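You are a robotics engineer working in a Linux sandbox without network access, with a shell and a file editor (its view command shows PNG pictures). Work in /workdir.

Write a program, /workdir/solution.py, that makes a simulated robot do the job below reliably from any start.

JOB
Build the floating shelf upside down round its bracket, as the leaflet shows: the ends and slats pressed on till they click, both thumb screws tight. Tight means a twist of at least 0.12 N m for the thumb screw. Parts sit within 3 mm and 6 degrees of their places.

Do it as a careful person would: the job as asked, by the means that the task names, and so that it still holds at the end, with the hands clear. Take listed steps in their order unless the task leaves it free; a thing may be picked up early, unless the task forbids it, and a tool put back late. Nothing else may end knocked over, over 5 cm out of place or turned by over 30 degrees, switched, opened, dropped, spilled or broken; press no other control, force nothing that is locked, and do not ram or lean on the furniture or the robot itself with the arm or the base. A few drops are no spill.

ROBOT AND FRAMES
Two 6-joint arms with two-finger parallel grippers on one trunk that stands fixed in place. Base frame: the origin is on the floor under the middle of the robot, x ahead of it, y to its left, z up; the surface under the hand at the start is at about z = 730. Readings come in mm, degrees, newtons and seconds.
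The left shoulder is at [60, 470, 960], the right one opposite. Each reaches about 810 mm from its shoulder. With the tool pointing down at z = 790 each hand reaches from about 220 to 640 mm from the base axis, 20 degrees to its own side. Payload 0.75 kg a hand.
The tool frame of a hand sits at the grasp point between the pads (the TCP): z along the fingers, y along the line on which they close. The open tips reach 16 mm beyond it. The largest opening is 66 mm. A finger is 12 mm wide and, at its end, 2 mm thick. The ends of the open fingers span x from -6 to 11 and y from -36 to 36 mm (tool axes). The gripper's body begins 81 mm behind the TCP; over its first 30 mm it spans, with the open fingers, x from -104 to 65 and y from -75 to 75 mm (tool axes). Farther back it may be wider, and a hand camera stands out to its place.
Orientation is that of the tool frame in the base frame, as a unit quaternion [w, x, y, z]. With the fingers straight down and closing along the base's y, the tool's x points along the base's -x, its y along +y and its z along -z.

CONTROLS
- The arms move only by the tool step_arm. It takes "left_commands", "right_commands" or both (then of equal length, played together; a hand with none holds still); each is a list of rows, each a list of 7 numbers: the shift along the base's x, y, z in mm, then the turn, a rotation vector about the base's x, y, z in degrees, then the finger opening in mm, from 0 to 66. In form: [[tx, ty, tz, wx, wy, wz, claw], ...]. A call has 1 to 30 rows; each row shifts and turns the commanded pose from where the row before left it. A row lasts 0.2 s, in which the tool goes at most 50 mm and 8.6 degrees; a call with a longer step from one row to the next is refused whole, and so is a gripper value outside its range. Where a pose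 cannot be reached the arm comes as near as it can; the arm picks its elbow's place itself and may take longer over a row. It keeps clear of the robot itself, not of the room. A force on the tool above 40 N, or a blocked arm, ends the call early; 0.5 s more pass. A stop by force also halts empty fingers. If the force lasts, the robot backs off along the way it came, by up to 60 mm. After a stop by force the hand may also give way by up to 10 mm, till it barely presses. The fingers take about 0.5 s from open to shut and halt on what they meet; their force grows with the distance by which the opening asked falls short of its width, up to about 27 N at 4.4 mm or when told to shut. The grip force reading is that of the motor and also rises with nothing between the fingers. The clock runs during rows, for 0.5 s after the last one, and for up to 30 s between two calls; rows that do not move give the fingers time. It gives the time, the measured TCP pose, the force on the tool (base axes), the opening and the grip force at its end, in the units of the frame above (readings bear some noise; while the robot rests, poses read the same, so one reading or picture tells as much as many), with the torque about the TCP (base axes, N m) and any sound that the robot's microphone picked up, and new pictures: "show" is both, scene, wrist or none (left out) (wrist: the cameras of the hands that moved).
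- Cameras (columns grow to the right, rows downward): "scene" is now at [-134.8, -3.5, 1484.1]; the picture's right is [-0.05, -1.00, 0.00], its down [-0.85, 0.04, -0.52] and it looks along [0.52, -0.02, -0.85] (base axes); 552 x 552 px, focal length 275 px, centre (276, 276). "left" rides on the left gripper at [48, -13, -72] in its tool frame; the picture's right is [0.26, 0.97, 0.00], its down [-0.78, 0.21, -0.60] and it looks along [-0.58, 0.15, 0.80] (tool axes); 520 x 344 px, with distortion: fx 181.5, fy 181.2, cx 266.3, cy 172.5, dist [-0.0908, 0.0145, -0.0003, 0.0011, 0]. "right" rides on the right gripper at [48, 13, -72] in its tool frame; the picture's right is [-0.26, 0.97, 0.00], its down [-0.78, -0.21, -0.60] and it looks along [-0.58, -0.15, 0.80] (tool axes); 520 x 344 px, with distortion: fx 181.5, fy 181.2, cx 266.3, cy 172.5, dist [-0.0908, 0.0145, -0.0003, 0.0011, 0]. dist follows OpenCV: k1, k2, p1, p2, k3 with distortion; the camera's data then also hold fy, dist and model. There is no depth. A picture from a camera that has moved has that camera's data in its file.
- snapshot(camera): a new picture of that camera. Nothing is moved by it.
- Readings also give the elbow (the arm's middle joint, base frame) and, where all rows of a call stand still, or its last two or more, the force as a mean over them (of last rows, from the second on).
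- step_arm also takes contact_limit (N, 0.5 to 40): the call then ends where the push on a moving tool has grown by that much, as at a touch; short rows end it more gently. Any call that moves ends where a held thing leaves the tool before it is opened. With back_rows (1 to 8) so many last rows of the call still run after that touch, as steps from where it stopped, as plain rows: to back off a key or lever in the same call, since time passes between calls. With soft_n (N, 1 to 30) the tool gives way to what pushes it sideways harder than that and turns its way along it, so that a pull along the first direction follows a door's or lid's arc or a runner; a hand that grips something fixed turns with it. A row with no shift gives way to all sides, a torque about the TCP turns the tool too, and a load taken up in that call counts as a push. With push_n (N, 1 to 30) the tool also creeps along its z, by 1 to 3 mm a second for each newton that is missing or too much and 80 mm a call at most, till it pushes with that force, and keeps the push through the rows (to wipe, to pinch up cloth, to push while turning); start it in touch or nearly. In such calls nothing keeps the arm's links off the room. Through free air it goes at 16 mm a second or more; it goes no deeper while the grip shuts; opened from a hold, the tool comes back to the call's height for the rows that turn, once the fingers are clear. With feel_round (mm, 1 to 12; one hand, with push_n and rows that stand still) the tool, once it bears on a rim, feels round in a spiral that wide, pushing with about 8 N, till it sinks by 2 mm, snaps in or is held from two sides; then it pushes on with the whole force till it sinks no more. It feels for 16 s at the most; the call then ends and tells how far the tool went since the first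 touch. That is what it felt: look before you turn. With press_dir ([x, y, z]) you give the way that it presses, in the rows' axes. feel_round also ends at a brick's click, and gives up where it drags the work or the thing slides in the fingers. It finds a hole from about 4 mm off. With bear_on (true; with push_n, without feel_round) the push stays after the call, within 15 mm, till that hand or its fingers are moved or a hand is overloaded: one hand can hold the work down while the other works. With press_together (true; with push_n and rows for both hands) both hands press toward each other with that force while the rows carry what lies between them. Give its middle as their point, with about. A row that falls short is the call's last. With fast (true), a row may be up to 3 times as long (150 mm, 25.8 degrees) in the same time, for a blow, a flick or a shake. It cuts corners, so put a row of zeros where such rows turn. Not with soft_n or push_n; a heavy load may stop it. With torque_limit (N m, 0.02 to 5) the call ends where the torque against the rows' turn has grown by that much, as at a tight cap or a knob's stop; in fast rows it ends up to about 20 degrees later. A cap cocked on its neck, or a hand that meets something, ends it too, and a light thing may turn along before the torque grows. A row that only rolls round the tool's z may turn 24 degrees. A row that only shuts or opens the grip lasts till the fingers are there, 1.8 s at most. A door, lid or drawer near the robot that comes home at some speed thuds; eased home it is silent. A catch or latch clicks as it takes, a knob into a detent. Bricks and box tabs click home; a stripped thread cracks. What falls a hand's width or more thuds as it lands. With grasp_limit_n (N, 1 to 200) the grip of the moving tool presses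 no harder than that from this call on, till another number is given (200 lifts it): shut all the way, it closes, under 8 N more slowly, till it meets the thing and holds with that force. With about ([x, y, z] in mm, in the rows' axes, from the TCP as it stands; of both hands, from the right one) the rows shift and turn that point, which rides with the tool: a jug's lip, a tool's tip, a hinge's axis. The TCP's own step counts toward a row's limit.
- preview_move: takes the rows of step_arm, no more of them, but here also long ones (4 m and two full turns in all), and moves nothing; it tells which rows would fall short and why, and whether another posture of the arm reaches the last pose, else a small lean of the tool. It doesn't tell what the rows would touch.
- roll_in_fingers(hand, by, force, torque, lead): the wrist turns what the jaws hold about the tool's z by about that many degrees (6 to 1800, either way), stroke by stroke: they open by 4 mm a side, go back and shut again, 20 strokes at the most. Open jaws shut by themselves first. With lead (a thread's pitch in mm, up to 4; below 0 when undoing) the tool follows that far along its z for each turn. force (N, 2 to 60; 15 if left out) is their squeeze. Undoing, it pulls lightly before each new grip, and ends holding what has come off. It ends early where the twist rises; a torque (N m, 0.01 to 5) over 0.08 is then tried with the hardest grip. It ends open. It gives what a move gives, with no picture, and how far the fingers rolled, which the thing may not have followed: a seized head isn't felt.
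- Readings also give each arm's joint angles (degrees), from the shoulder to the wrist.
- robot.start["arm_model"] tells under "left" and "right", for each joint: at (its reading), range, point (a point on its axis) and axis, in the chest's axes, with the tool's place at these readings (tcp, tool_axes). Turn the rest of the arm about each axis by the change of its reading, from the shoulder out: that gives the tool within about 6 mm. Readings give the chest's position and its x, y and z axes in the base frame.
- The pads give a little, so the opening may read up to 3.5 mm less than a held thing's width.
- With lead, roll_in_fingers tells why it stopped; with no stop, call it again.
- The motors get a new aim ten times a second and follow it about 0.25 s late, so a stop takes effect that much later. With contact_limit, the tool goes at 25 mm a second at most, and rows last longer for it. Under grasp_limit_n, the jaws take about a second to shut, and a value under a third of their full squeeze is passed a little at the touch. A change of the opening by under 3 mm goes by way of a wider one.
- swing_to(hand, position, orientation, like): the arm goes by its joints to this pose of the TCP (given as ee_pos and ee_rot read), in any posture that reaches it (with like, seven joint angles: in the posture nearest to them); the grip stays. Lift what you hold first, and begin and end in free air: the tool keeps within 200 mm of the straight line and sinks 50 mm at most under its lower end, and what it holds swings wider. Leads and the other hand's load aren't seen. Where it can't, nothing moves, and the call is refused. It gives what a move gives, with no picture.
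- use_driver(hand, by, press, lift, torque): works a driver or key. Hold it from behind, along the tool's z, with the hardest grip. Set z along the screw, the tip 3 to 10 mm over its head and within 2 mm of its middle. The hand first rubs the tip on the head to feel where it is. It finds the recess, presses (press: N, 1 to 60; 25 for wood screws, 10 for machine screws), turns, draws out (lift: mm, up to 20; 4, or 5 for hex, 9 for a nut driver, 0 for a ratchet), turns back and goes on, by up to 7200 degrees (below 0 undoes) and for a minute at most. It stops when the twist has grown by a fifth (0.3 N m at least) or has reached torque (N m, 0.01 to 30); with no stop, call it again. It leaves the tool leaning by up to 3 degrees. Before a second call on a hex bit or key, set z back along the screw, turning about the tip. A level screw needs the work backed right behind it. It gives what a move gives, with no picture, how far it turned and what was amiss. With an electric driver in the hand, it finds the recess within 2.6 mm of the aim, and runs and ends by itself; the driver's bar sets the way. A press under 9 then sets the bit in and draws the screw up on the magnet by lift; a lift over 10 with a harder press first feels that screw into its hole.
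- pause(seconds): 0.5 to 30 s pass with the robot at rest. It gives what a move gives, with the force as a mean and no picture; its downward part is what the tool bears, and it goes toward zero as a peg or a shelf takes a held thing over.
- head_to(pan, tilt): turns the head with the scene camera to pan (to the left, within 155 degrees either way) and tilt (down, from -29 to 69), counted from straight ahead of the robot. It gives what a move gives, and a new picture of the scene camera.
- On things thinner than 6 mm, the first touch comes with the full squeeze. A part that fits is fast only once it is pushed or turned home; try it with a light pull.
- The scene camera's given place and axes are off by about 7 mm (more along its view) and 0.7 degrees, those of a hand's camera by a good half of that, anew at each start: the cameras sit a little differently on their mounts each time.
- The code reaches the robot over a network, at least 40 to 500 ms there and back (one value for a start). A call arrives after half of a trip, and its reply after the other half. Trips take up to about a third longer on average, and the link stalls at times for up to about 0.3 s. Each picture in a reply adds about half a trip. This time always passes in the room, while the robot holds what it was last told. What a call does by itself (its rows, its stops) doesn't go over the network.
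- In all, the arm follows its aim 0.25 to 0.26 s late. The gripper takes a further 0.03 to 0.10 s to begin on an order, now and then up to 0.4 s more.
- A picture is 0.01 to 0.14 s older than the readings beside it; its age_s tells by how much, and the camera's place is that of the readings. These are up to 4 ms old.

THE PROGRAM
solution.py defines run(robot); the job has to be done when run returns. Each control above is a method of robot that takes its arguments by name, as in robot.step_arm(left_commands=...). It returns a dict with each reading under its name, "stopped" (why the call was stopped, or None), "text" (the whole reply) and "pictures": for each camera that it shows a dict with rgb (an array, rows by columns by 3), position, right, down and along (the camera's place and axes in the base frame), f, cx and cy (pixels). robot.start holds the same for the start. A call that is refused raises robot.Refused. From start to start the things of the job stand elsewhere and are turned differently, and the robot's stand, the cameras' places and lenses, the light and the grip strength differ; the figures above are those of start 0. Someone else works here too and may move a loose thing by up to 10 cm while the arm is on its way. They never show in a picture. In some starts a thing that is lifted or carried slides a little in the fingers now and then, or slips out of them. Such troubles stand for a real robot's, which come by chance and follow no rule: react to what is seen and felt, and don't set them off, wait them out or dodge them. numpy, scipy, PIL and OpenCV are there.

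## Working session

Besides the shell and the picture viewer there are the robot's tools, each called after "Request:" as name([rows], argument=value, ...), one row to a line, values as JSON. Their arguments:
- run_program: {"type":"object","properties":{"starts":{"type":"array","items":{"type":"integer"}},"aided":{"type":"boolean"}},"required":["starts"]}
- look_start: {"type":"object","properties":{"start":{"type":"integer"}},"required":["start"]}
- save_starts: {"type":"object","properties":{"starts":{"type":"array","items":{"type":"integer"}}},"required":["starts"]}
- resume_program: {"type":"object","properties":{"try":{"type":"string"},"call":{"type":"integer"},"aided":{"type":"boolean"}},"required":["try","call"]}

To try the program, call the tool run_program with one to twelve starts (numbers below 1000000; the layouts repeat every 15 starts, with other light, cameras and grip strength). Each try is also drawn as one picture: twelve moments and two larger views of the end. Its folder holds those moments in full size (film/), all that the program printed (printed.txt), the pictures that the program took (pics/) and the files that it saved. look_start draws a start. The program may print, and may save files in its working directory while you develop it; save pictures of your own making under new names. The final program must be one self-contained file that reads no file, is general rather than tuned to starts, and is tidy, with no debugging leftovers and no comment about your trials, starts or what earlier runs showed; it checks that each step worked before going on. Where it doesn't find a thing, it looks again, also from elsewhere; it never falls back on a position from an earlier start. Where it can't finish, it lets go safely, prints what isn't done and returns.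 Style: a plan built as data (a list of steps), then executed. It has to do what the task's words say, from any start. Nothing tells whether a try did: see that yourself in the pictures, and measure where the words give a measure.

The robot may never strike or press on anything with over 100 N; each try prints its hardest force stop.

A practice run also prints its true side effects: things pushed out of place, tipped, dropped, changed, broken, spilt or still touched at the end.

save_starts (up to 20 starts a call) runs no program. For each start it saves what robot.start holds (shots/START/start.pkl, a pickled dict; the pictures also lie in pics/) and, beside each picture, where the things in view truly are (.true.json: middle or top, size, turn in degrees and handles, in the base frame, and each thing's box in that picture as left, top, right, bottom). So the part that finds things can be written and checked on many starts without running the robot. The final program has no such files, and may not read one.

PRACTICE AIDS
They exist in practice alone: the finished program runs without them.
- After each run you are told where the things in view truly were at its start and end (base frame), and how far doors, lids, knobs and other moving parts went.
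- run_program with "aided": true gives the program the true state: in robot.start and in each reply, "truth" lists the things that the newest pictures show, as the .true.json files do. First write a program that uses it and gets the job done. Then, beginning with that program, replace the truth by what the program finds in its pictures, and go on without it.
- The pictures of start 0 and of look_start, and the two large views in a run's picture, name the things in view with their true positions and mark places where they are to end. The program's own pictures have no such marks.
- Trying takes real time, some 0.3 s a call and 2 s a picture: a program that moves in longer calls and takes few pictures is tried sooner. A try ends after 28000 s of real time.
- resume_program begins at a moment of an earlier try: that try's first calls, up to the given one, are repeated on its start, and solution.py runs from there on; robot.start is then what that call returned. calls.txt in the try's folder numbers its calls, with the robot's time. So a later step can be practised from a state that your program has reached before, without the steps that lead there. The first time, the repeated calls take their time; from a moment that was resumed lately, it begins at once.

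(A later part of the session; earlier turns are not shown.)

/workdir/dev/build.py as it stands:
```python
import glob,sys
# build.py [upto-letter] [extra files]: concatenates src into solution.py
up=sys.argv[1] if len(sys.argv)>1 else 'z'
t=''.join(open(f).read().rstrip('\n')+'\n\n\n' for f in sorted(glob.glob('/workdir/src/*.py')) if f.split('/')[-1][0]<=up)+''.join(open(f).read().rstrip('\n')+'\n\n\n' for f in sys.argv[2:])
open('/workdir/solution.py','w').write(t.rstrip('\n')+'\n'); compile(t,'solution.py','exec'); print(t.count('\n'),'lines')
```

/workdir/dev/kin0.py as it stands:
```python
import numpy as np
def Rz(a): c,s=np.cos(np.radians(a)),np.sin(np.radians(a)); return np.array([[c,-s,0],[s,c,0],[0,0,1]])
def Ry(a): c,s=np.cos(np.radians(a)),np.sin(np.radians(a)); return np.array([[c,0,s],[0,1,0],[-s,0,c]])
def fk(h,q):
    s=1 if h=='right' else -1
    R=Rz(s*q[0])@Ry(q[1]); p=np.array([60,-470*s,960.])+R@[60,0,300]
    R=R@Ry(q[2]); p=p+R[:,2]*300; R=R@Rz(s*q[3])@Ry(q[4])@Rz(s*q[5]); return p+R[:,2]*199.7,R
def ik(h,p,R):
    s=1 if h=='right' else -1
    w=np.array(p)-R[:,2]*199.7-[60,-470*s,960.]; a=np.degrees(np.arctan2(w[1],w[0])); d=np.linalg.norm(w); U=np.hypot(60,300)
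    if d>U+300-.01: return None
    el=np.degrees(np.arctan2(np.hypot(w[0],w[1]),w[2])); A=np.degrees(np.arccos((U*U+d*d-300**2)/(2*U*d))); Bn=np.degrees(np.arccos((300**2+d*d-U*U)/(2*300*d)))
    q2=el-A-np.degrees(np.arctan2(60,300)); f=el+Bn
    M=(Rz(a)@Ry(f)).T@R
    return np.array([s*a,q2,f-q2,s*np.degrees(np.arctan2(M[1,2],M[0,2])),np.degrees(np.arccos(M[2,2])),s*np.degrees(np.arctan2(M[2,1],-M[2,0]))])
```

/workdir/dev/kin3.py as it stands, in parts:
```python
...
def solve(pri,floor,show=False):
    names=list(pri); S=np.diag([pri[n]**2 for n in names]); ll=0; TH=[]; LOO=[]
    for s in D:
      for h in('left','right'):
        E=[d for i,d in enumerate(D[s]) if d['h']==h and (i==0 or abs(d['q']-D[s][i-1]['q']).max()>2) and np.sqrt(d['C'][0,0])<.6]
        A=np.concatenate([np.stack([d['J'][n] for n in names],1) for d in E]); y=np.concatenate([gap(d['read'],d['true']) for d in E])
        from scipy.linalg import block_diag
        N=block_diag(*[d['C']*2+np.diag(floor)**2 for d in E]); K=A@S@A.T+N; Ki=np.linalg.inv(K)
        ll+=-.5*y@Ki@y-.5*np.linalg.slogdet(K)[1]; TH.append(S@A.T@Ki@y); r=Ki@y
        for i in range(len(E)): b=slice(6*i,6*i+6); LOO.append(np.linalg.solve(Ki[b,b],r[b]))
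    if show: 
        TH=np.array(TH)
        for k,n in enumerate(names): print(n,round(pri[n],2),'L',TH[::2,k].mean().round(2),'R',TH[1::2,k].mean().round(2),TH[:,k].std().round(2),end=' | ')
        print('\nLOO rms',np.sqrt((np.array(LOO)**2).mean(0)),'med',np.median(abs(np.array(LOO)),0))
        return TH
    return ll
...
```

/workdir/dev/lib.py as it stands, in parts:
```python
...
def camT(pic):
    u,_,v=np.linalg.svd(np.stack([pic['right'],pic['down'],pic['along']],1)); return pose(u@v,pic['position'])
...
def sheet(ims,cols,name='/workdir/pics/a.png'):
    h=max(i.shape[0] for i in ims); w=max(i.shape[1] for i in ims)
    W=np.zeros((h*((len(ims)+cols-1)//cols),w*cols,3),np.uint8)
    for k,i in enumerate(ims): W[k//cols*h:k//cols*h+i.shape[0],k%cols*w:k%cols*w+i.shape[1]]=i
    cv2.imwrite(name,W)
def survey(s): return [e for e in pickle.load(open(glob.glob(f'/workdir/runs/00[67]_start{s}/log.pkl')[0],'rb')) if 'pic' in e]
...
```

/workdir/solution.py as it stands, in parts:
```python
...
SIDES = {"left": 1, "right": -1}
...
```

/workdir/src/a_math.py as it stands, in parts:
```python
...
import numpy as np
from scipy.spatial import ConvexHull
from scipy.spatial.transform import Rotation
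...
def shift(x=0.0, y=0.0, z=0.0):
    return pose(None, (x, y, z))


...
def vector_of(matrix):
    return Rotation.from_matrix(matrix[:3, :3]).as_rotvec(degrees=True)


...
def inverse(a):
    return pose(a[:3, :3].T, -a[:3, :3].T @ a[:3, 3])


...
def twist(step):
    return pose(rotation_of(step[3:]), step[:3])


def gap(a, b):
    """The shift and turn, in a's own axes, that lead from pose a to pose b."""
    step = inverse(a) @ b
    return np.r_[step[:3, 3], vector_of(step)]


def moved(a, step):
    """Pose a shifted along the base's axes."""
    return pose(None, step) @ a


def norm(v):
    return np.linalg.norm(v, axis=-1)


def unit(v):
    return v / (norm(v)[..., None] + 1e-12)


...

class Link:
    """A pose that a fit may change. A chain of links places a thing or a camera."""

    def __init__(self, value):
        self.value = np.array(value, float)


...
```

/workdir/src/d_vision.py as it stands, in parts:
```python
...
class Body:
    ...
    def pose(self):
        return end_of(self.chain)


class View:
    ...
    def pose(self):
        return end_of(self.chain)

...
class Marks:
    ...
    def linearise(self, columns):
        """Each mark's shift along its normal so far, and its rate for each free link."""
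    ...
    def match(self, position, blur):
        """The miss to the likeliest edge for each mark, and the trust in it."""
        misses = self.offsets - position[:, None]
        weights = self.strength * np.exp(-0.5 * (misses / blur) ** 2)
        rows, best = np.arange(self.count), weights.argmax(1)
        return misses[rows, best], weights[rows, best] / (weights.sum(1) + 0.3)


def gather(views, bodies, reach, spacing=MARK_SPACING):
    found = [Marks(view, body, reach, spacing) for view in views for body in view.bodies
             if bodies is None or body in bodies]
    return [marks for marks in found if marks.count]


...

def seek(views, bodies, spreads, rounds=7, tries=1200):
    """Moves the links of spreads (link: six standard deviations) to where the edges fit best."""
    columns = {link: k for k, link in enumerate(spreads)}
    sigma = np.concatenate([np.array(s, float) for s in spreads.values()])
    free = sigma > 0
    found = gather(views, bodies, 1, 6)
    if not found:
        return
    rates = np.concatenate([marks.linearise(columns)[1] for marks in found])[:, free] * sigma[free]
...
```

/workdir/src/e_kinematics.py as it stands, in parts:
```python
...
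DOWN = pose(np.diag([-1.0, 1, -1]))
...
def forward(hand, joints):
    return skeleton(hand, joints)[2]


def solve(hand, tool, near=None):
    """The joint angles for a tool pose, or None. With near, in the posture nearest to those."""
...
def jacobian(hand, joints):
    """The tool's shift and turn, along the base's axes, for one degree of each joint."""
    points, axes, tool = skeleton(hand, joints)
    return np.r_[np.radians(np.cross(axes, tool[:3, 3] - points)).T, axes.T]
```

```bash
cd /workdir; cat >> dev/lib.py <<'E'
def plot(series,w=400,h=260,title='',xr=None,yr=None,lines=True):
    im=np.full((h,w,3),255,np.uint8); X_=np.concatenate([s[0] for s in series]); Y_=np.concatenate([s[1] for s in series])
    x0,x1=xr or (X_.min(),X_.max()+1e-9); y0,y1=yr or (Y_.min(),Y_.max()+1e-9)
    f=lambda x,y:(int(40+(x-x0)/(x1-x0)*(w-50)),int(h-20-(y-y0)/(y1-y0)*(h-40)))
    for v in np.linspace(y0,y1,5): cv2.line(im,f(x0,v),f(x1,v),(220,220,220)); cv2.putText(im,'%.2f'%v,(0,f(x0,v)[1]+3),0,.35,(0,0,0))
    for v in np.linspace(x0,x1,5): cv2.putText(im,'%.1f'%v,(f(v,y0)[0]-15,h-5),0,.35,(0,0,0))
    for k,s in enumerate(series):
        c=[(255,0,0),(0,0,255),(0,160,0),(200,0,200),(0,160,200),(100,100,100),(200,160,0),(0,0,0)][k%8]; P=[f(x,y) for x,y in zip(*s)]
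        for a,b in zip(P,P[1:]):
            if lines: cv2.line(im,a,b,c,1,cv2.LINE_AA)
        for a in P: cv2.circle(im,a,2,c,-1)
    cv2.putText(im,title,(45,12),0,.45,(0,0,0)); return im
E
python - <<'E'
exec(open('/workdir/dev/lib.py').read())
ims=[]
Ls=[pickle.load(open(f'runs/008_start{s}/log.pkl','rb')) for s in (0,2,3)]
for tag in ('(420, 130, 850, 0)','(540, 120, 860, 25)','(330, 300, 850, 0)'):
  for j in range(6):
    S=[]
    for L in Ls[:2]:
        for h in SIDES:
            E=[e[h] for e in L if e['tag']==tag]; S.append((np.arange(len(E)),np.array([e['c'][j]-e['q'][j] for e in E])))
    ims.append(plot(S,330,300,f'lag j{j} q={E[0]["q"][j]:.0f}'))
sheet(ims,6)
E
```

```text
(no output)
```

View /workdir/pics/a.png

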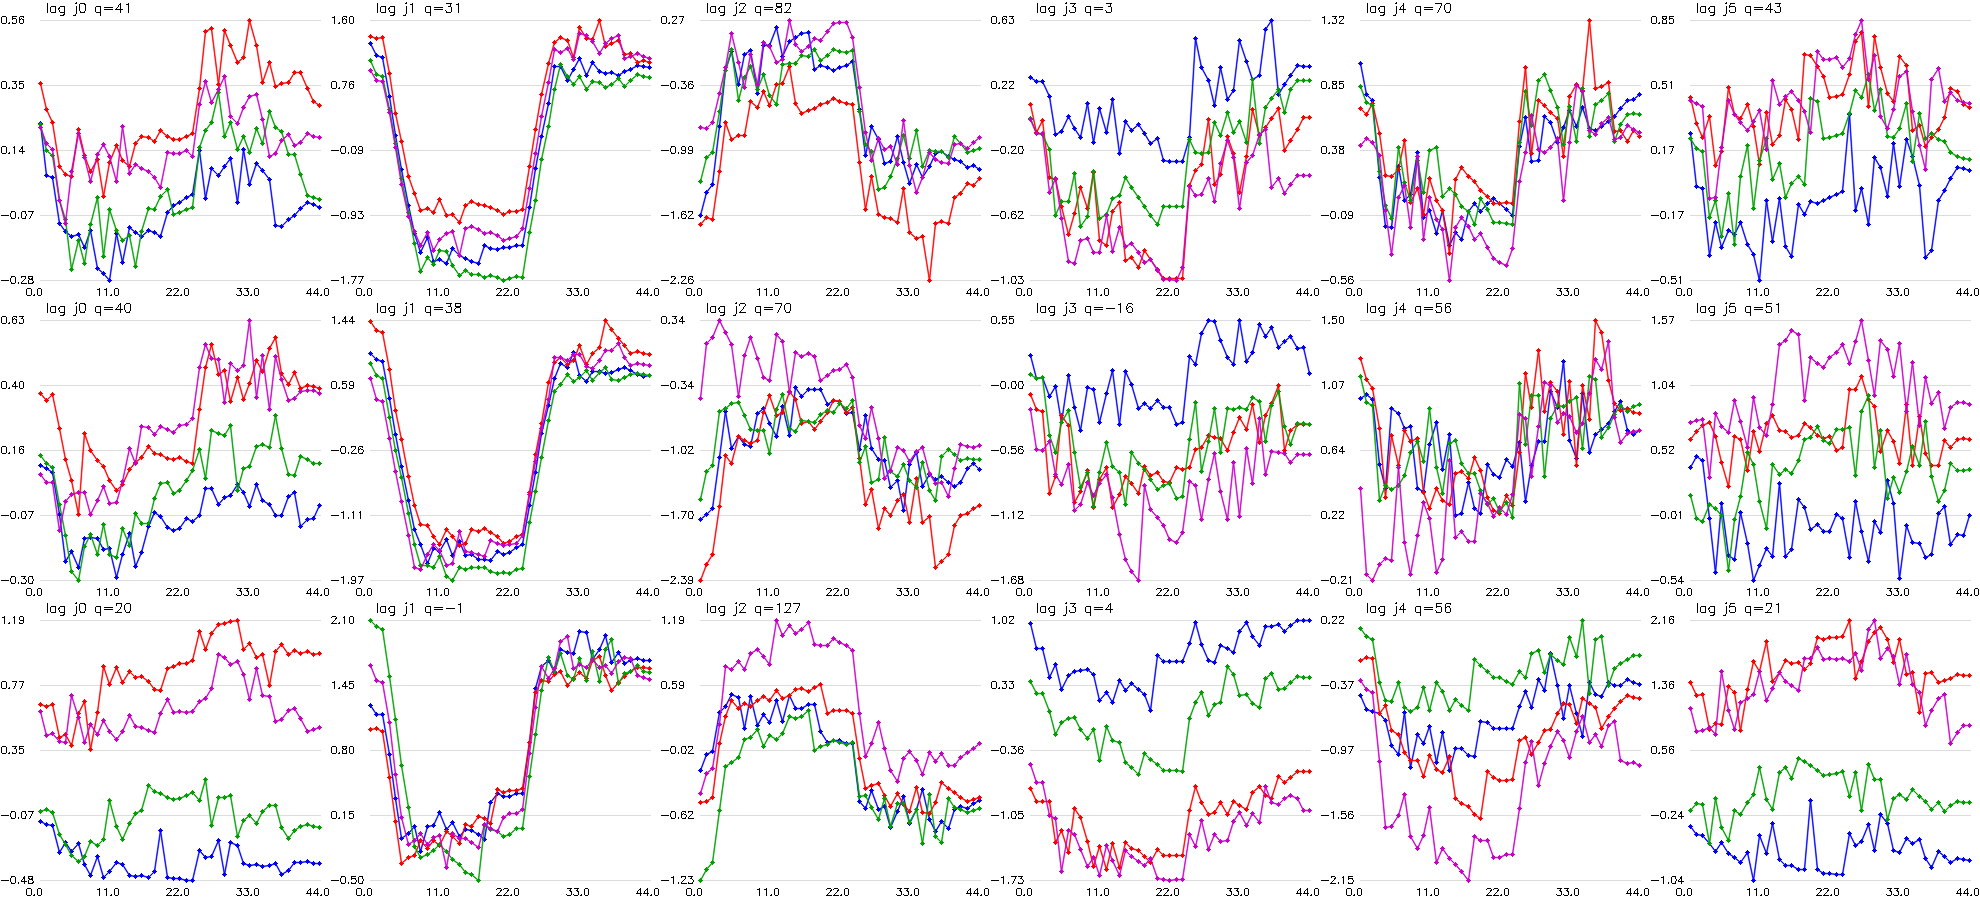

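```bash
cd /workdir; python - <<'E'
exec(open('/workdir/dev/lib.py').read())
ims=[]
L=pickle.load(open(f'runs/008_start0/log.pkl','rb'))
for h in SIDES:
  E=[e[h] for e in L]
  lag=np.array([e['c']-e['q'] for e in E]); tau=np.array([jacobian(h,e['q']).T@(e['f']*[1,1,1,17.45,17.45,17.45]) for e in E])/17.45
  for j in range(6):
    k=np.polyfit(np.diff(lag[:,j]),np.diff(tau[:,j]),1)[0]; print(h,j,k,np.corrcoef(np.diff(lag[:,j]),np.diff(tau[:,j]))[0,1])
    ims.append(plot([(np.arange(len(E)),lag[:,j]),(np.arange(len(E)),tau[:,j]/[-2.5,-2.5,-2.5,-.3,-.5,-.2][j])],660,240,f'{h} j{j}'))
sheet(ims,3)
h='left'
for e in L[1:46]: print(np.r_[forward(h,e[h]['c'])[:3,3]-forward(h,e[h]['q'])[:3,3],vector_of(forward(h,e[h]['c'])@inverse(forward(h,e[h]['q'])))],e[h]['q'],e['t'])
E
```

```text
left 0 -0.17674810449718045 -0.044007954762273635
left 1 0.05456173683380123 0.030730498119476837
left 2 -1.6147061550647293 -0.49816179427902435
left 3 -0.12213391780239105 -0.17080590095170353
left 4 0.29990265098739677 0.14540512041291678
left 5 -0.03022271632364609 -0.2351274770592712
right 0 -0.3754098122547973 -0.13323267494176438
right 1 0.06577019356267017 0.03511519015354078
right 2 -1.400091324637286 -0.43665432295916395
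right 3 -0.20328469256704274 -0.3131080550332244
right 4 0.3434883976017193 0.16004398256180227
right 5 -0.03638915280816329 -0.23486642335772737
[ 4.46 -0.02 -2.88  0.63  0.36 -0.08] [-39.73  30.38  82.47   2.73  69.48 -37.76] 3.4
[ 3.36 -1.02 -2.68  0.51  0.25  0.03] [-39.56  30.53  82.25   2.76  69.7  -37.48] 4.4
[ 3.16 -0.92 -2.78  0.51  0.25  0.03] [-39.56  30.56  82.17   2.76  69.75 -37.47] 5.5
[ 1.85 -1.91 -1.4   0.12 -0.09  0.24] [-39.56  30.61  82.06   2.41  69.85 -37.57] 6.5
[ 0.44 -2.07  0.2  -0.26 -0.17  0.12] [-39.68  30.67  81.96   2.2   69.75 -38.19] 7.5
[ 0.12 -1.92  2.9  -0.41 -0.38  0.23] [-39.82  30.66  82.23   1.73  69.31 -38.51] 8.5
[ 1.09 -2.25  8.32 -0.56 -0.7   0.12] [-39.97  30.67  82.99   1.19  68.42 -39.05] 9.5
[ 0.55 -2.56  9.94 -0.82 -0.9   0.13] [-40.08  30.59  83.15   0.81  68.22 -39.48] 10.5
[ 0.7  -2.35 11.77 -0.97 -0.98  0.14] [-40.29  30.39  83.57   0.42  67.72 -39.99] 11.5
[ 1.25 -3.22 12.21 -0.77 -1.06  0.04] [-40.31  29.75  84.44  -0.25  66.97 -40.33] 12.6
[ 0.19 -3.57 12.46 -1.15 -1.13  0.18] [-40.45  29.6   84.42  -0.45  66.99 -40.73] 13.6
[ 0.32 -3.   12.22 -0.95 -1.19  0.21] [-40.58  29.12  84.87  -1.12  66.49 -41.04] 14.6
[ 0.55 -2.21 11.88 -1.09 -1.14  0.01] [-40.88  28.73  85.14  -1.41  66.21 -41.91] 15.6
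[ 0.97 -2.69 11.56 -0.89 -1.19  0.04] [-40.93  28.08  85.88  -2.08  65.59 -42.15] 16.6
[ 0.98 -2.96 11.64 -1.27 -1.14  0.07] [-41.2   27.72  86.18  -2.18  65.39 -42.82] 17.6
[ 0.9  -2.2  11.72 -1.06 -1.17  0.23] [-41.33  27.31  86.59  -2.83  64.85 -43.02] 18.7
[ 0.73 -2.43 11.94 -1.14 -1.18  0.29] [-41.34  27.29  86.61  -2.83  64.84 -43.03] 19.7
[ 0.36 -1.76 12.05 -1.   -1.07  0.01] [-41.37  27.26  86.66  -2.93  64.58 -43.36] 20.7
[ 1.3  -2.89 11.86 -1.08 -1.08  0.08] [-41.39  26.96  87.08  -2.94  64.46 -43.37] 21.7
[ 1.13 -3.12 11.97 -1.16 -1.09  0.03] [-41.4   26.94  87.1   -2.93  64.46 -43.49] 22.7
[ 1.57 -2.55 12.19 -1.12 -1.09  0.1 ] [-41.49  26.89  87.18  -3.03  64.34 -43.55] 23.7
[ 1.4  -2.78 12.2  -1.21 -0.98  0.16] [-41.54  26.81  87.27  -2.94  64.24 -43.62] 24.8
[ 1.4  -2.68 12.   -1.21 -0.98  0.16] [-41.55  26.81  87.24  -2.94  64.28 -43.63] 25.7
[ 1.5  -2.58 11.7  -1.21 -0.98  0.16] [-41.56  26.78  87.22  -2.94  64.33 -43.65] 26.7
[ 1.5  -2.48 11.5  -1.21 -0.98  0.16] [-41.57  26.78  87.18  -2.94  64.36 -43.67] 27.7
[ 2.76 -1.42  9.69 -0.76 -0.7  -0.18] [-41.54  26.8   87.14  -2.58  64.38 -43.56] 28.6
[ 4.05 -1.57  7.71 -0.15 -0.87 -0.1 ] [-41.24  26.75  87.14  -2.77  64.62 -42.61] 29.6
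[ 3.43 -0.7   2.93 -0.02 -0.47 -0.02] [-41.19  26.78  86.41  -2.13  65.38 -42.27] 30.6
[ 3.21 -1.11  0.06  0.13 -0.19  0.17] [-41.01  26.8   86.08  -1.6   65.83 -41.64] 31.8
[ 2.68 -0.99 -2.8   0.39  0.33 -0.08] [-40.89  26.77  85.86  -0.99  65.97 -41.53] 32.8
[ 3.34 -0.26 -2.85  0.54  0.16 -0.1 ] [-40.77  27.23  85.4   -0.78  66.45 -41.04] 33.8
[ 1.7  -1.2  -2.6   0.34  0.23 -0.  ] [-40.48  27.85  84.7   -0.12  67.05 -40.43] 35.0
[ 3.35 -0.52 -2.54  0.38  0.19 -0.13] [-40.5   28.16  84.51   0.27  67.39 -40.26] 35.9
[ 3.79 -0.73 -2.67  0.64  0.04 -0.14] [-40.23  28.48  84.26   0.4   67.72 -39.58] 36.9
[ 3.63 -0.41 -1.79  0.45  0.01 -0.26] [-40.15  29.14  83.63   0.98  68.29 -39.38] 38.0
[ 3.26 -0.78 -2.6   0.49  0.21 -0.14] [-39.98  29.42  83.31   1.55  68.6  -38.84] 39.1
[ 3.18 -0.92 -2.2   0.41  0.08 -0.03] [-39.8   29.99  82.74   1.97  69.2  -38.24] 40.1
[ 2.59 -0.75 -2.49  0.67 -0.06  0.09] [-39.5   30.47  82.17   2.13  69.67 -37.41] 41.1
[ 2.54 -0.48 -2.69  0.75 -0.05  0.03] [-39.48  30.51  82.09   2.13  69.7  -37.39] 42.2
[ 1.79 -1.62 -2.19  0.38  0.21 -0.02] [-39.48  30.62  82.08   2.66  69.72 -37.59] 43.2
[ 1.95 -1.35 -2.49  0.46  0.22 -0.08] [-39.48  30.62  82.04   2.66  69.74 -37.58] 44.2
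[ 2.1  -0.99 -2.59  0.54  0.24 -0.14] [-39.48  30.66  82.01   2.66  69.75 -37.58] 45.2
[ 2.36 -0.72 -2.78  0.63  0.25 -0.2 ] [-39.48  30.66  82.01   2.66  69.75 -37.58] 46.2
[ 2.26 -0.72 -2.68  0.63  0.25 -0.2 ] [-39.47  30.68  81.99   2.66  69.74 -37.58] 47.2
[ 2.26 -0.82 -2.48  0.63  0.25 -0.2 ] [-39.46  30.68  82.02   2.66  69.7  -37.57] 48.2
```

View /workdir/pics/a.png

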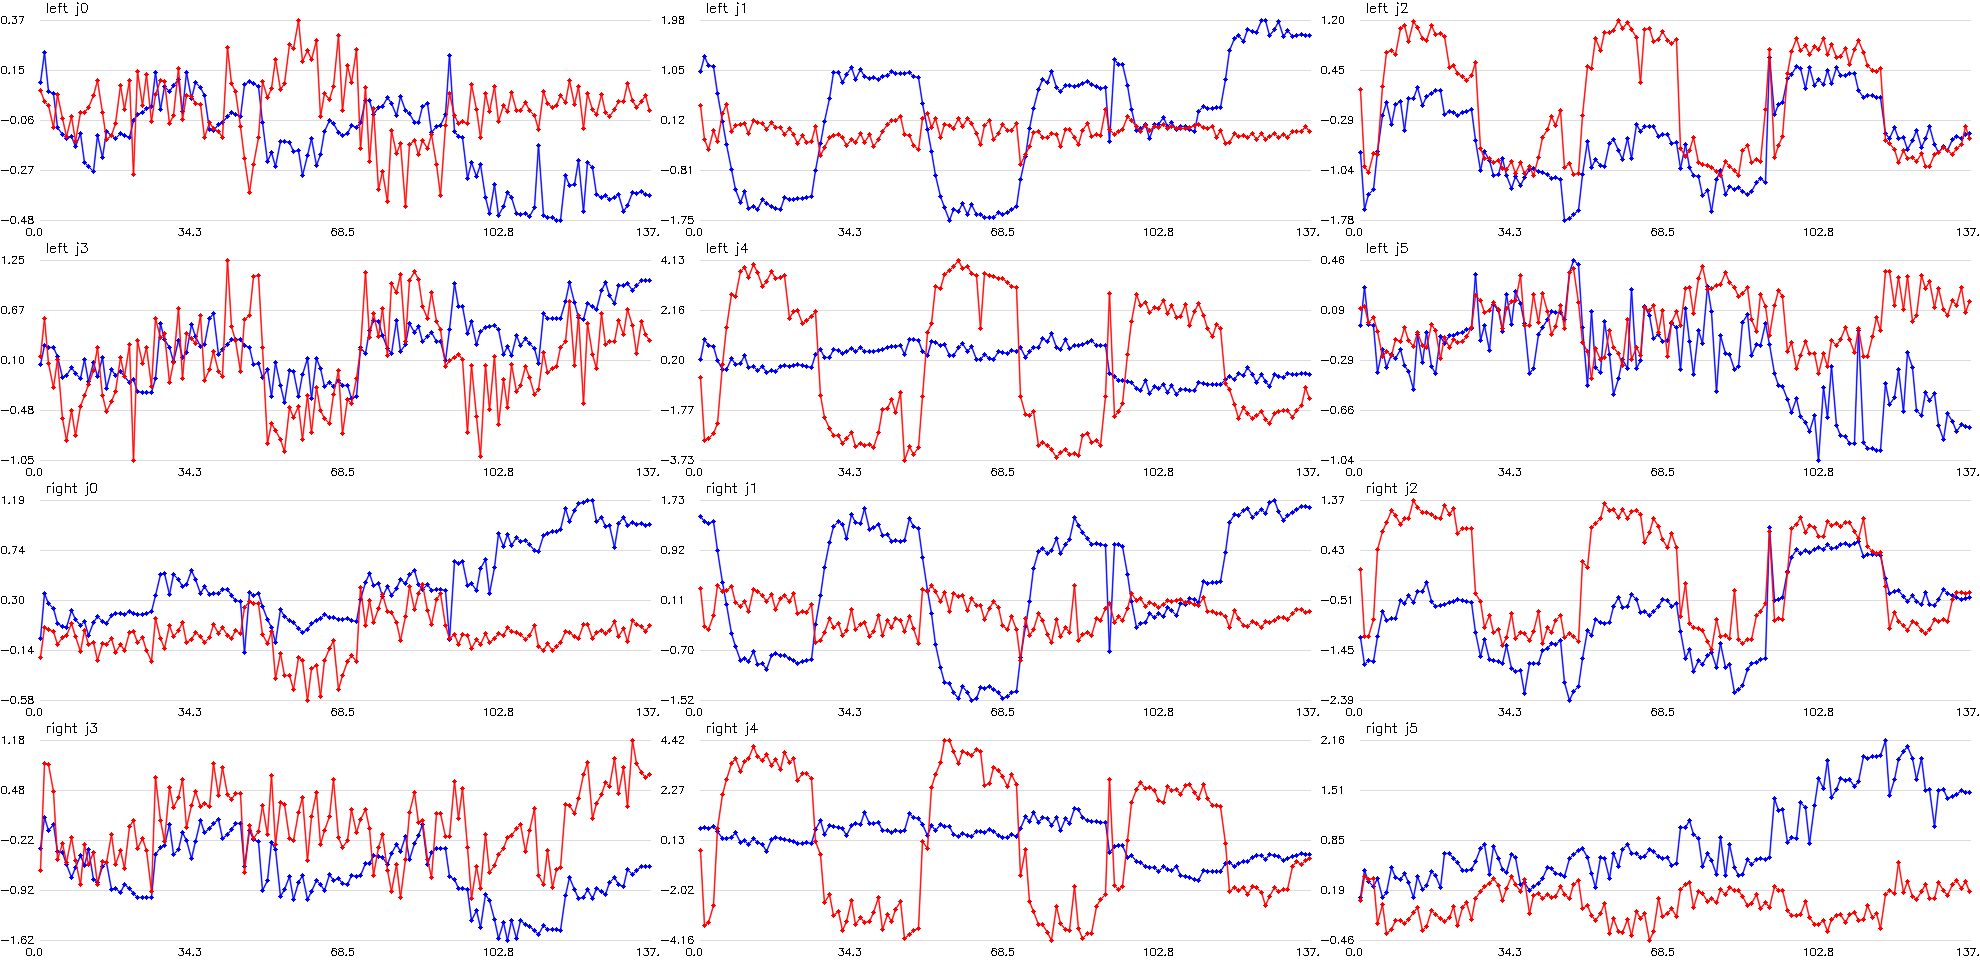

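```bash
cd /workdir; cat > dev/x2.py <<'E'
import pickle,os
def readT(st,h):
    q=st[h+'_ee_rot']; return pose(Rotation.from_quat([*q[1:],q[0]]).as_matrix(),st[h+'_ee_pos'])
def readq(st,h):
    s=-SIDES[h]; return solve(h,readT(st,h),np.delete(st[h+'_joint angles'],2)*[s,1,1,s,1,s])
def run(robot):
    cmd={h:readT(robot.start,h) for h in SIDES}; log=[]; grip={h:66 for h in SIDES}
    def go(T,tag='',extra=0,n=1,**kw):
        D={h:np.r_[T[h][:3,3]-cmd[h][:3,3],vector_of(T[h]@inverse(cmd[h]))] for h in T}
        n=int(max(n,*[np.ceil(max(norm(d[:3])/40,norm(d[3:])/8)) for d in D.values()]))
        r=robot.step_arm(**{h+'_commands':[[*map(float,D[h]/n),grip[h]]]*n+[[0]*6+[grip[h]]]*extra for h in D},**kw); cmd.update(T)
        log.append(dict(tag=tag,t=r['t'],**{h:dict(c=solve(h,cmd[h]),C=cmd[h],T=readT(r,h),q=readq(r,h),f=np.r_[r[h+'_force'],r[h+'_ft_torque']]) for h in SIDES}))
        if r['stopped'] or 'out of reach' in r['text']: print(tag,r['stopped'],r['text'][:200])
        return r
    T={h:shift(420,160*SIDES[h],880)@DOWN for h in SIDES}; go(T,'far')
    for name,d in (('rad',lambda h:unit(np.array([360,-310*SIDES[h],0]))),('tan',lambda h:unit(np.array([310,360*SIDES[h],0]))),('down',lambda h:-Z)):
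        go({h:moved(T[h],-30*d(h)) for h in SIDES}); go(T,name,n=5)
        for k in range(22): go({h:moved(cmd[h],.25*d(h)) for h in SIDES},name)
        for k in range(8): go({h:moved(cmd[h],1*d(h)) for h in SIDES},name,n=4)
        for k in range(8): go({h:moved(cmd[h],1*d(h)) for h in SIDES},name,n=1)
    pickle.dump(log,open('log.pkl','wb'))
E
python dev/build.py e dev/x2.py
```

```text
552 lines
```

Request:
run_program(starts=[0,2])

```text
start 0: the program ran to its end; ended at 140 s after 121 calls; force stops 0; side effects: none; picture: runs/009_start0/film.png
truly, at the start (base frame, mm): notched rib middle [412.0, 195.0, 757.0], turned -92.0 degrees; notched rib middle [304.0, 247.0, 757.0], turned -4.0 degrees; notched rib middle [352.0, 295.0, 757.0], turned -175.0 degrees; long spar middle [425.0, 165.0, 755.0], turned 0.0 degrees; wall bracket middle [323.0, -50.0, 754.0], turned -90.0 degrees; shelf end piece middle [459.0, 255.0, 758.0], turned 96.0 degrees; shelf end piece middle [465.0, 295.0, 758.0], turned -88.0 degrees; plain slat middle [425.0, -388.0, 754.0], turned 0.0 degrees; drilled slat middle [425.0, -298.0, 754.0], turned 0.0 degrees; thumb screw middle [436.0, 348.0, 754.0], turned -176.0 degrees; thumb screw middle [418.0, -34.0, 754.0], turned -84.0 degrees; floating shelf parts board middle [425.0, -50.0, 746.0], turned -90.0 degrees; shelf top panel middle [524.0, -50.0, 763.0], turned -90.0 degrees
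truly, at the end (base frame, mm): notched rib middle [412.0, 195.0, 757.0], turned -92.0 degrees; notched rib middle [304.0, 247.0, 757.0], turned -4.0 degrees; notched rib middle [352.0, 295.0, 757.0], turned -175.0 degrees; long spar middle [425.0, 165.0, 755.0], turned 0.0 degrees; wall bracket middle [323.0, -50.0, 754.0], turned -90.0 degrees; shelf end piece middle [459.0, 255.0, 758.0], turned 96.0 degrees; shelf end piece middle [465.0, 295.0, 758.0], turned -88.0 degrees; plain slat middle [425.0, -388.0, 754.0], turned 0.0 degrees; drilled slat middle [425.0, -298.0, 754.0], turned 0.0 degrees; thumb screw middle [436.0, 348.0, 754.0], turned -176.0 degrees; thumb screw middle [418.0, -34.0, 754.0], turned -84.0 degrees; floating shelf parts board middle [425.0, -50.0, 746.0], turned -90.0 degrees; shelf top panel middle [524.0, -50.0, 763.0], turned -90.0 degrees; floating shelf leaflet middle [769.0, -36.0, 863.0], turned -101.0 degrees; round foot middle [520.0, -545.0, 739.0], turned -90.0 degrees

start 2: the program ran to its end; ended at 135 s after 121 calls; force stops 0; side effects: none; picture: runs/009_start2/film.png
truly, at the start (base frame, mm): notched rib middle [370.0, 270.0, 757.0], turned -87.0 degrees; notched rib middle [374.0, 318.0, 757.0], turned -90.0 degrees; notched rib middle [378.0, 366.0, 757.0], turned -93.0 degrees; long spar middle [443.0, 221.0, 755.0], turned -178.0 degrees; wall bracket middle [373.0, 0.0, 754.0], turned -90.0 degrees; shelf end piece middle [515.0, 285.0, 758.0], turned -92.0 degrees; shelf end piece middle [555.0, 358.0, 758.0], turned 32.0 degrees; plain slat middle [475.0, -338.0, 754.0], turned 0.0 degrees; drilled slat middle [475.0, -248.0, 754.0], turned 0.0 degrees; thumb screw middle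 [484.0, 104.0, 754.0], turned -85.0 degrees; thumb screw middle [619.0, 295.0, 758.0], turned -90.0 degrees; floating shelf parts board middle [475.0, 0.0, 746.0], turned -90.0 degrees; shelf top panel middle [574.0, 0.0, 763.0], turned -90.0 degrees
truly, at the end (base frame, mm): notched rib middle [370.0, 270.0, 757.0], turned -87.0 degrees; notched rib middle [374.0, 318.0, 757.0], turned -90.0 degrees; notched rib middle [378.0, 366.0, 757.0], turned -93.0 degrees; long spar middle [443.0, 221.0, 755.0], turned -178.0 degrees; wall bracket middle [373.0, 0.0, 754.0], turned -90.0 degrees; shelf end piece middle [515.0, 285.0, 758.0], turned -92.0 degrees; shelf end piece middle [555.0, 358.0, 758.0], turned 32.0 degrees; plain slat middle [475.0, -338.0, 754.0], turned 0.0 degrees; drilled slat middle [475.0, -248.0, 754.0], turned 0.0 degrees; thumb screw middle [484.0, 104.0, 754.0], turned -85.0 degrees; thumb screw middle [619.0, 295.0, 758.0], turned -90.0 degrees; floating shelf parts board middle [475.0, 0.0, 746.0], turned -90.0 degrees; shelf top panel middle [574.0, 0.0, 763.0], turned -90.0 degrees; round foot middle [570.0, -495.0, 739.0], turned -90.0 degrees; floating shelf leaflet middle [824.0, -49.0, 863.0], turned -77.0 degrees; tapered stem middle [660.0, -495.0, 741.0], turned -90.0 degrees
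```

```bash
cd /workdir; python - <<'E'
exec(open('/workdir/dev/lib.py').read())
ims=[]
Ls=[pickle.load(open(f'runs/009_start{s}/log.pkl','rb')) for s in (0,2)]
for tag in ('rad','tan','down'):
  for j in range(5):
    S=[]
    for L in Ls:
        for h in SIDES:
            E=[e[h] for e in L if e['tag']==tag]; d=[unit(np.array([360,-310*SIDES[h],0])),unit(np.array([310,360*SIDES[h],0])),Z]
            y=np.array([(e['C'][:3,3]-e['T'][:3,3])@d[j] if j<3 else vector_of(e['C']@inverse(e['T']))@d[j-2] for e in E]); S.append((np.arange(len(E)),y-y[0]))
    ims.append(plot(S,400,300,f'{tag} lag '+['rad','tan','z','pitch','yaw'][j]))
sheet(ims,5)
E
```

```text
(no output)
```

View /workdir/pics/a.png

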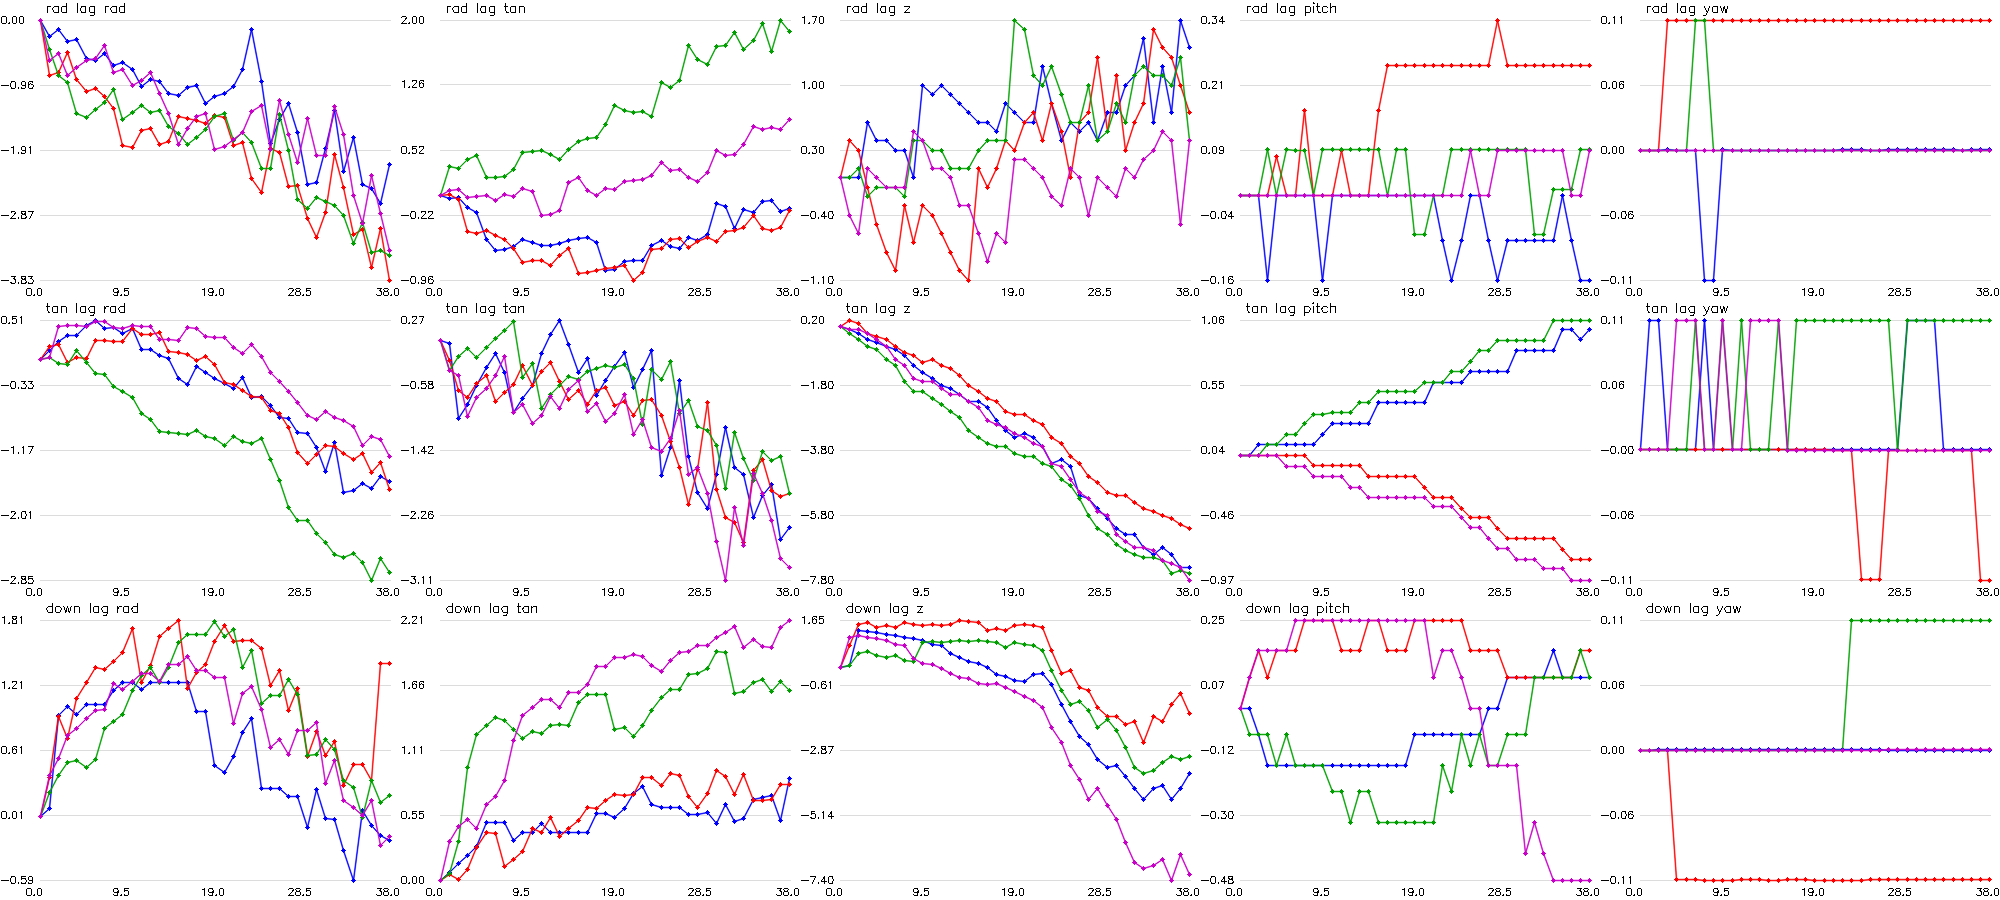

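```bash
cd /workdir
python - <<'E'
import re
t=open('src/d_vision.py').read()
i=t.index('def seek(')
t=t[:i]+'''def as_matrix(spread):
    """A spread is six standard deviations, or a matrix whose columns are the likely steps."""
    spread = np.array(spread, float)
    return spread if spread.ndim == 2 else np.diag(spread)[:, spread > 0]


def along_base(place, spread):
    """A spread that is given along the base's axes, in the axes of a pose."""
    return block_diag(place[:3, :3].T, place[:3, :3].T) @ as_matrix(spread)


class Fit:
    """Moves the links of spreads (link: its spread) to where the bodies' edges fit the views."""

    def __init__(self, views, bodies, spreads):
        self.views, self.bodies = views, bodies
        self.columns = {link: k for k, link in enumerate(spreads)}
        self.priors = {link: link.value for link in spreads}
        self.scale = block_diag(*map(as_matrix, spreads.values()))
        self.guess = np.zeros(self.scale.shape[1])
        self.covariance = np.eye(len(self.guess))

    def adopt(self, guess):
        self.guess = guess
        for link, step in zip(self.columns, (self.scale @ guess).reshape(-1, 6)):
            link.value = self.priors[link] @ twist(step)

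    def undo(self):
        self.adopt(np.zeros(len(self.guess)))

    def doubt(self, link):
        """The covariance that is left for a link."""
        scale = self.scale[6 * self.columns[link]:][:6]
        return scale @ self.covariance @ scale.T

    def seek(self, rounds=7, tries=1200):
        """A random search that narrows down from round to round."""
        found = gather(self.views, self.bodies, 1, 6)
        if not found:
            return self
        rates = np.concatenate([marks.linearise(self.columns)[1] for marks in found]) @ self.scale
        reach = int(np.clip(3 * np.percentile(norm(rates), 80), 4, 45))
        peaks = np.zeros((len(rates), 4 * reach + 5), np.float32)
        row = 0
        for marks in gather(self.views, self.bodies, reach, 6):
            cells = np.round(2 * (marks.offsets + reach + 1)).astype(int)
            np.add.at(peaks, (row + np.arange(marks.count)[:, None], cells), marks.strength)
            row += marks.count
        keep = np.unique(np.linspace(0, len(rates) - 1, 500).astype(int))
        rates, peaks = rates[keep].astype(np.float32), peaks[keep]
        starts, free = np.arange(len(peaks)) * peaks.shape[1], len(self.guess)
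        random = np.random.default_rng(0)
        guesses = np.r_[np.zeros((1, free)), random.normal(size=(3 * tries, free)) * 1.2]
        for blur in np.geomspace(max(reach / 9, 1.0), 0.7, rounds):
            kernel = cv2.getGaussianKernel(2 * int(6 * blur) + 1, 2 * blur).astype(np.float32)
            field = cv2.filter2D(peaks, -1, kernel.T / kernel.max(), borderType=cv2.BORDER_CONSTANT)
            field = field / (1 + 0.5 * field)
            field -= 0.6 * cv2.blur(field, (int(16 * blur) | 1, 1))
            cells = (2 * (guesses.astype(np.float32) @ rates.T + reach + 1) + 0.5).astype(int)
            scores = field.ravel()[cells.clip(0, peaks.shape[1] - 1) + starts].mean(1)
            elite = guesses[np.argsort(0.002 * ((guesses + self.guess) ** 2).sum(1) - scores)[:tries // 20]]
            spread = np.linalg.inv(rates.T @ rates / (len(rates) * (0.6 * blur) ** 2) + 4 * np.eye(free))
            steps = random.normal(size=(tries, free)) @ np.linalg.cholesky(spread).T
            guesses = np.r_[elite, elite[(random.random(tries) ** 2 * len(elite)).astype(int)] + steps]
        self.adopt(self.guess + elite[0])
        return self

    def refine(self, blurs=(1.3, 0.8)):
        """Least squares on the edges nearest the marks."""
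        for blur in blurs:
            found = gather(self.views, self.bodies, int(2.5 * blur + 1.5))
            for _ in range(3):
                normal, pull = np.eye(len(self.guess)), -self.guess
                for marks in found:
                    position, rates = marks.linearise(self.columns)
                    rates = rates @ self.scale
                    miss, trust = marks.match(position, blur)
                    trust = trust / max(blur, 0.8) ** 2
                    normal += rates.T @ (rates * trust[:, None])
                    pull += rates.T @ (miss * trust)
                self.adopt(self.guess + np.linalg.solve(normal, pull))
        self.covariance = np.linalg.inv(normal)
        return self
'''
open('src/d_vision.py','w').write(t)
t=open('src/a_math.py').read().replace('from scipy.spatial import ConvexHull','from scipy.linalg import block_diag\nfrom scipy.spatial import ConvexHull')
t=t.replace('''class Link:''','''def between(a, b, share):
    """The pose at that share of the straight way from a to b."""
    return a @ twist(gap(a, b) * share)


def squared(matrix):
    """The rotation nearest to a matrix."""
    u, _, v = np.linalg.svd(matrix)
    return u @ v


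class Link:''')
open('src/a_math.py','w').write(t)
E
python - <<'E'
exec(open('/workdir/dev/lib.py').read())
np.set_printoptions(precision=5)
L=survey(0); print({k:v for k,v in L[3]['pic'].items() if k!='rgb'}); print(L[0]['pic']['right'])
for s in (0,1,2): print(inverse(readT(survey(s)[3]['state'],'left'))@camT(survey(s)[3]['pic']))
E
ls runs/004_start1/pics | head -80 | tr '\n' ' '
```

```text
{'position': array([473.8, 219.1, 971.8]), 'right': array([-0.0854,  0.9959,  0.0286]), 'down': array([0.889 , 0.0632, 0.4537]), 'along': array([ 0.45  ,  0.0642, -0.8907]), 'f': 181.5, 'cx': 266.3, 'cy': 172.5, 'fy': 181.2, 'dist': array([-0.0908,  0.0145, -0.0003,  0.0011,  0.    ]), 'model': 'radial', 'age_s': 0.045}
[-0.0474 -0.9989  0.    ]
[[  0.25389  -0.77645  -0.57677  48.61739]
 [  0.96723   0.20408   0.15104 -13.66794]
 [  0.00043  -0.59622   0.80282 -72.34554]
 [  0.        0.        0.        1.     ]]
[[  0.2544   -0.77528  -0.57811  47.24202]
 [  0.9671    0.20412   0.15185 -12.20445]
 [  0.00028  -0.59772   0.8017  -72.85062]
 [  0.        0.        0.        1.     ]]
[[  0.25656  -0.77485  -0.57774  48.57351]
 [  0.96653   0.20616   0.15272 -13.67136]
 [  0.00078  -0.59759   0.8018  -72.71099]
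 [  0.        0.        0.        1.     ]]
000_left.json 000_left.png 000_right.json 000_right.png 000_scene.json 000_scene.png 041_left.json 041_left.png 043_left.json 043_left.png 046_left.json 046_left.png 048_left.json 048_left.png 051_left.json 051_left.png 053_left.json 053_left.png 056_left.json 056_left.png 059_left.json 059_left.png 061_left.json 061_left.png 063_left.json 063_left.png 066_left.json 066_left.png 068_left.json 068_left.png 071_left.json 071_left.png 073_left.json 073_left.png 075_left.json 075_left.png 079_left.json 079_left.png 081_left.json 081_left.png 086_right.json 086_right.png 089_right.json 089_right.png 091_right.json 091_right.png 094_right.json 094_right.png 096_right.json 096_right.png 100_right.json 100_right.png 103_scene.json 103_scene.png 
```

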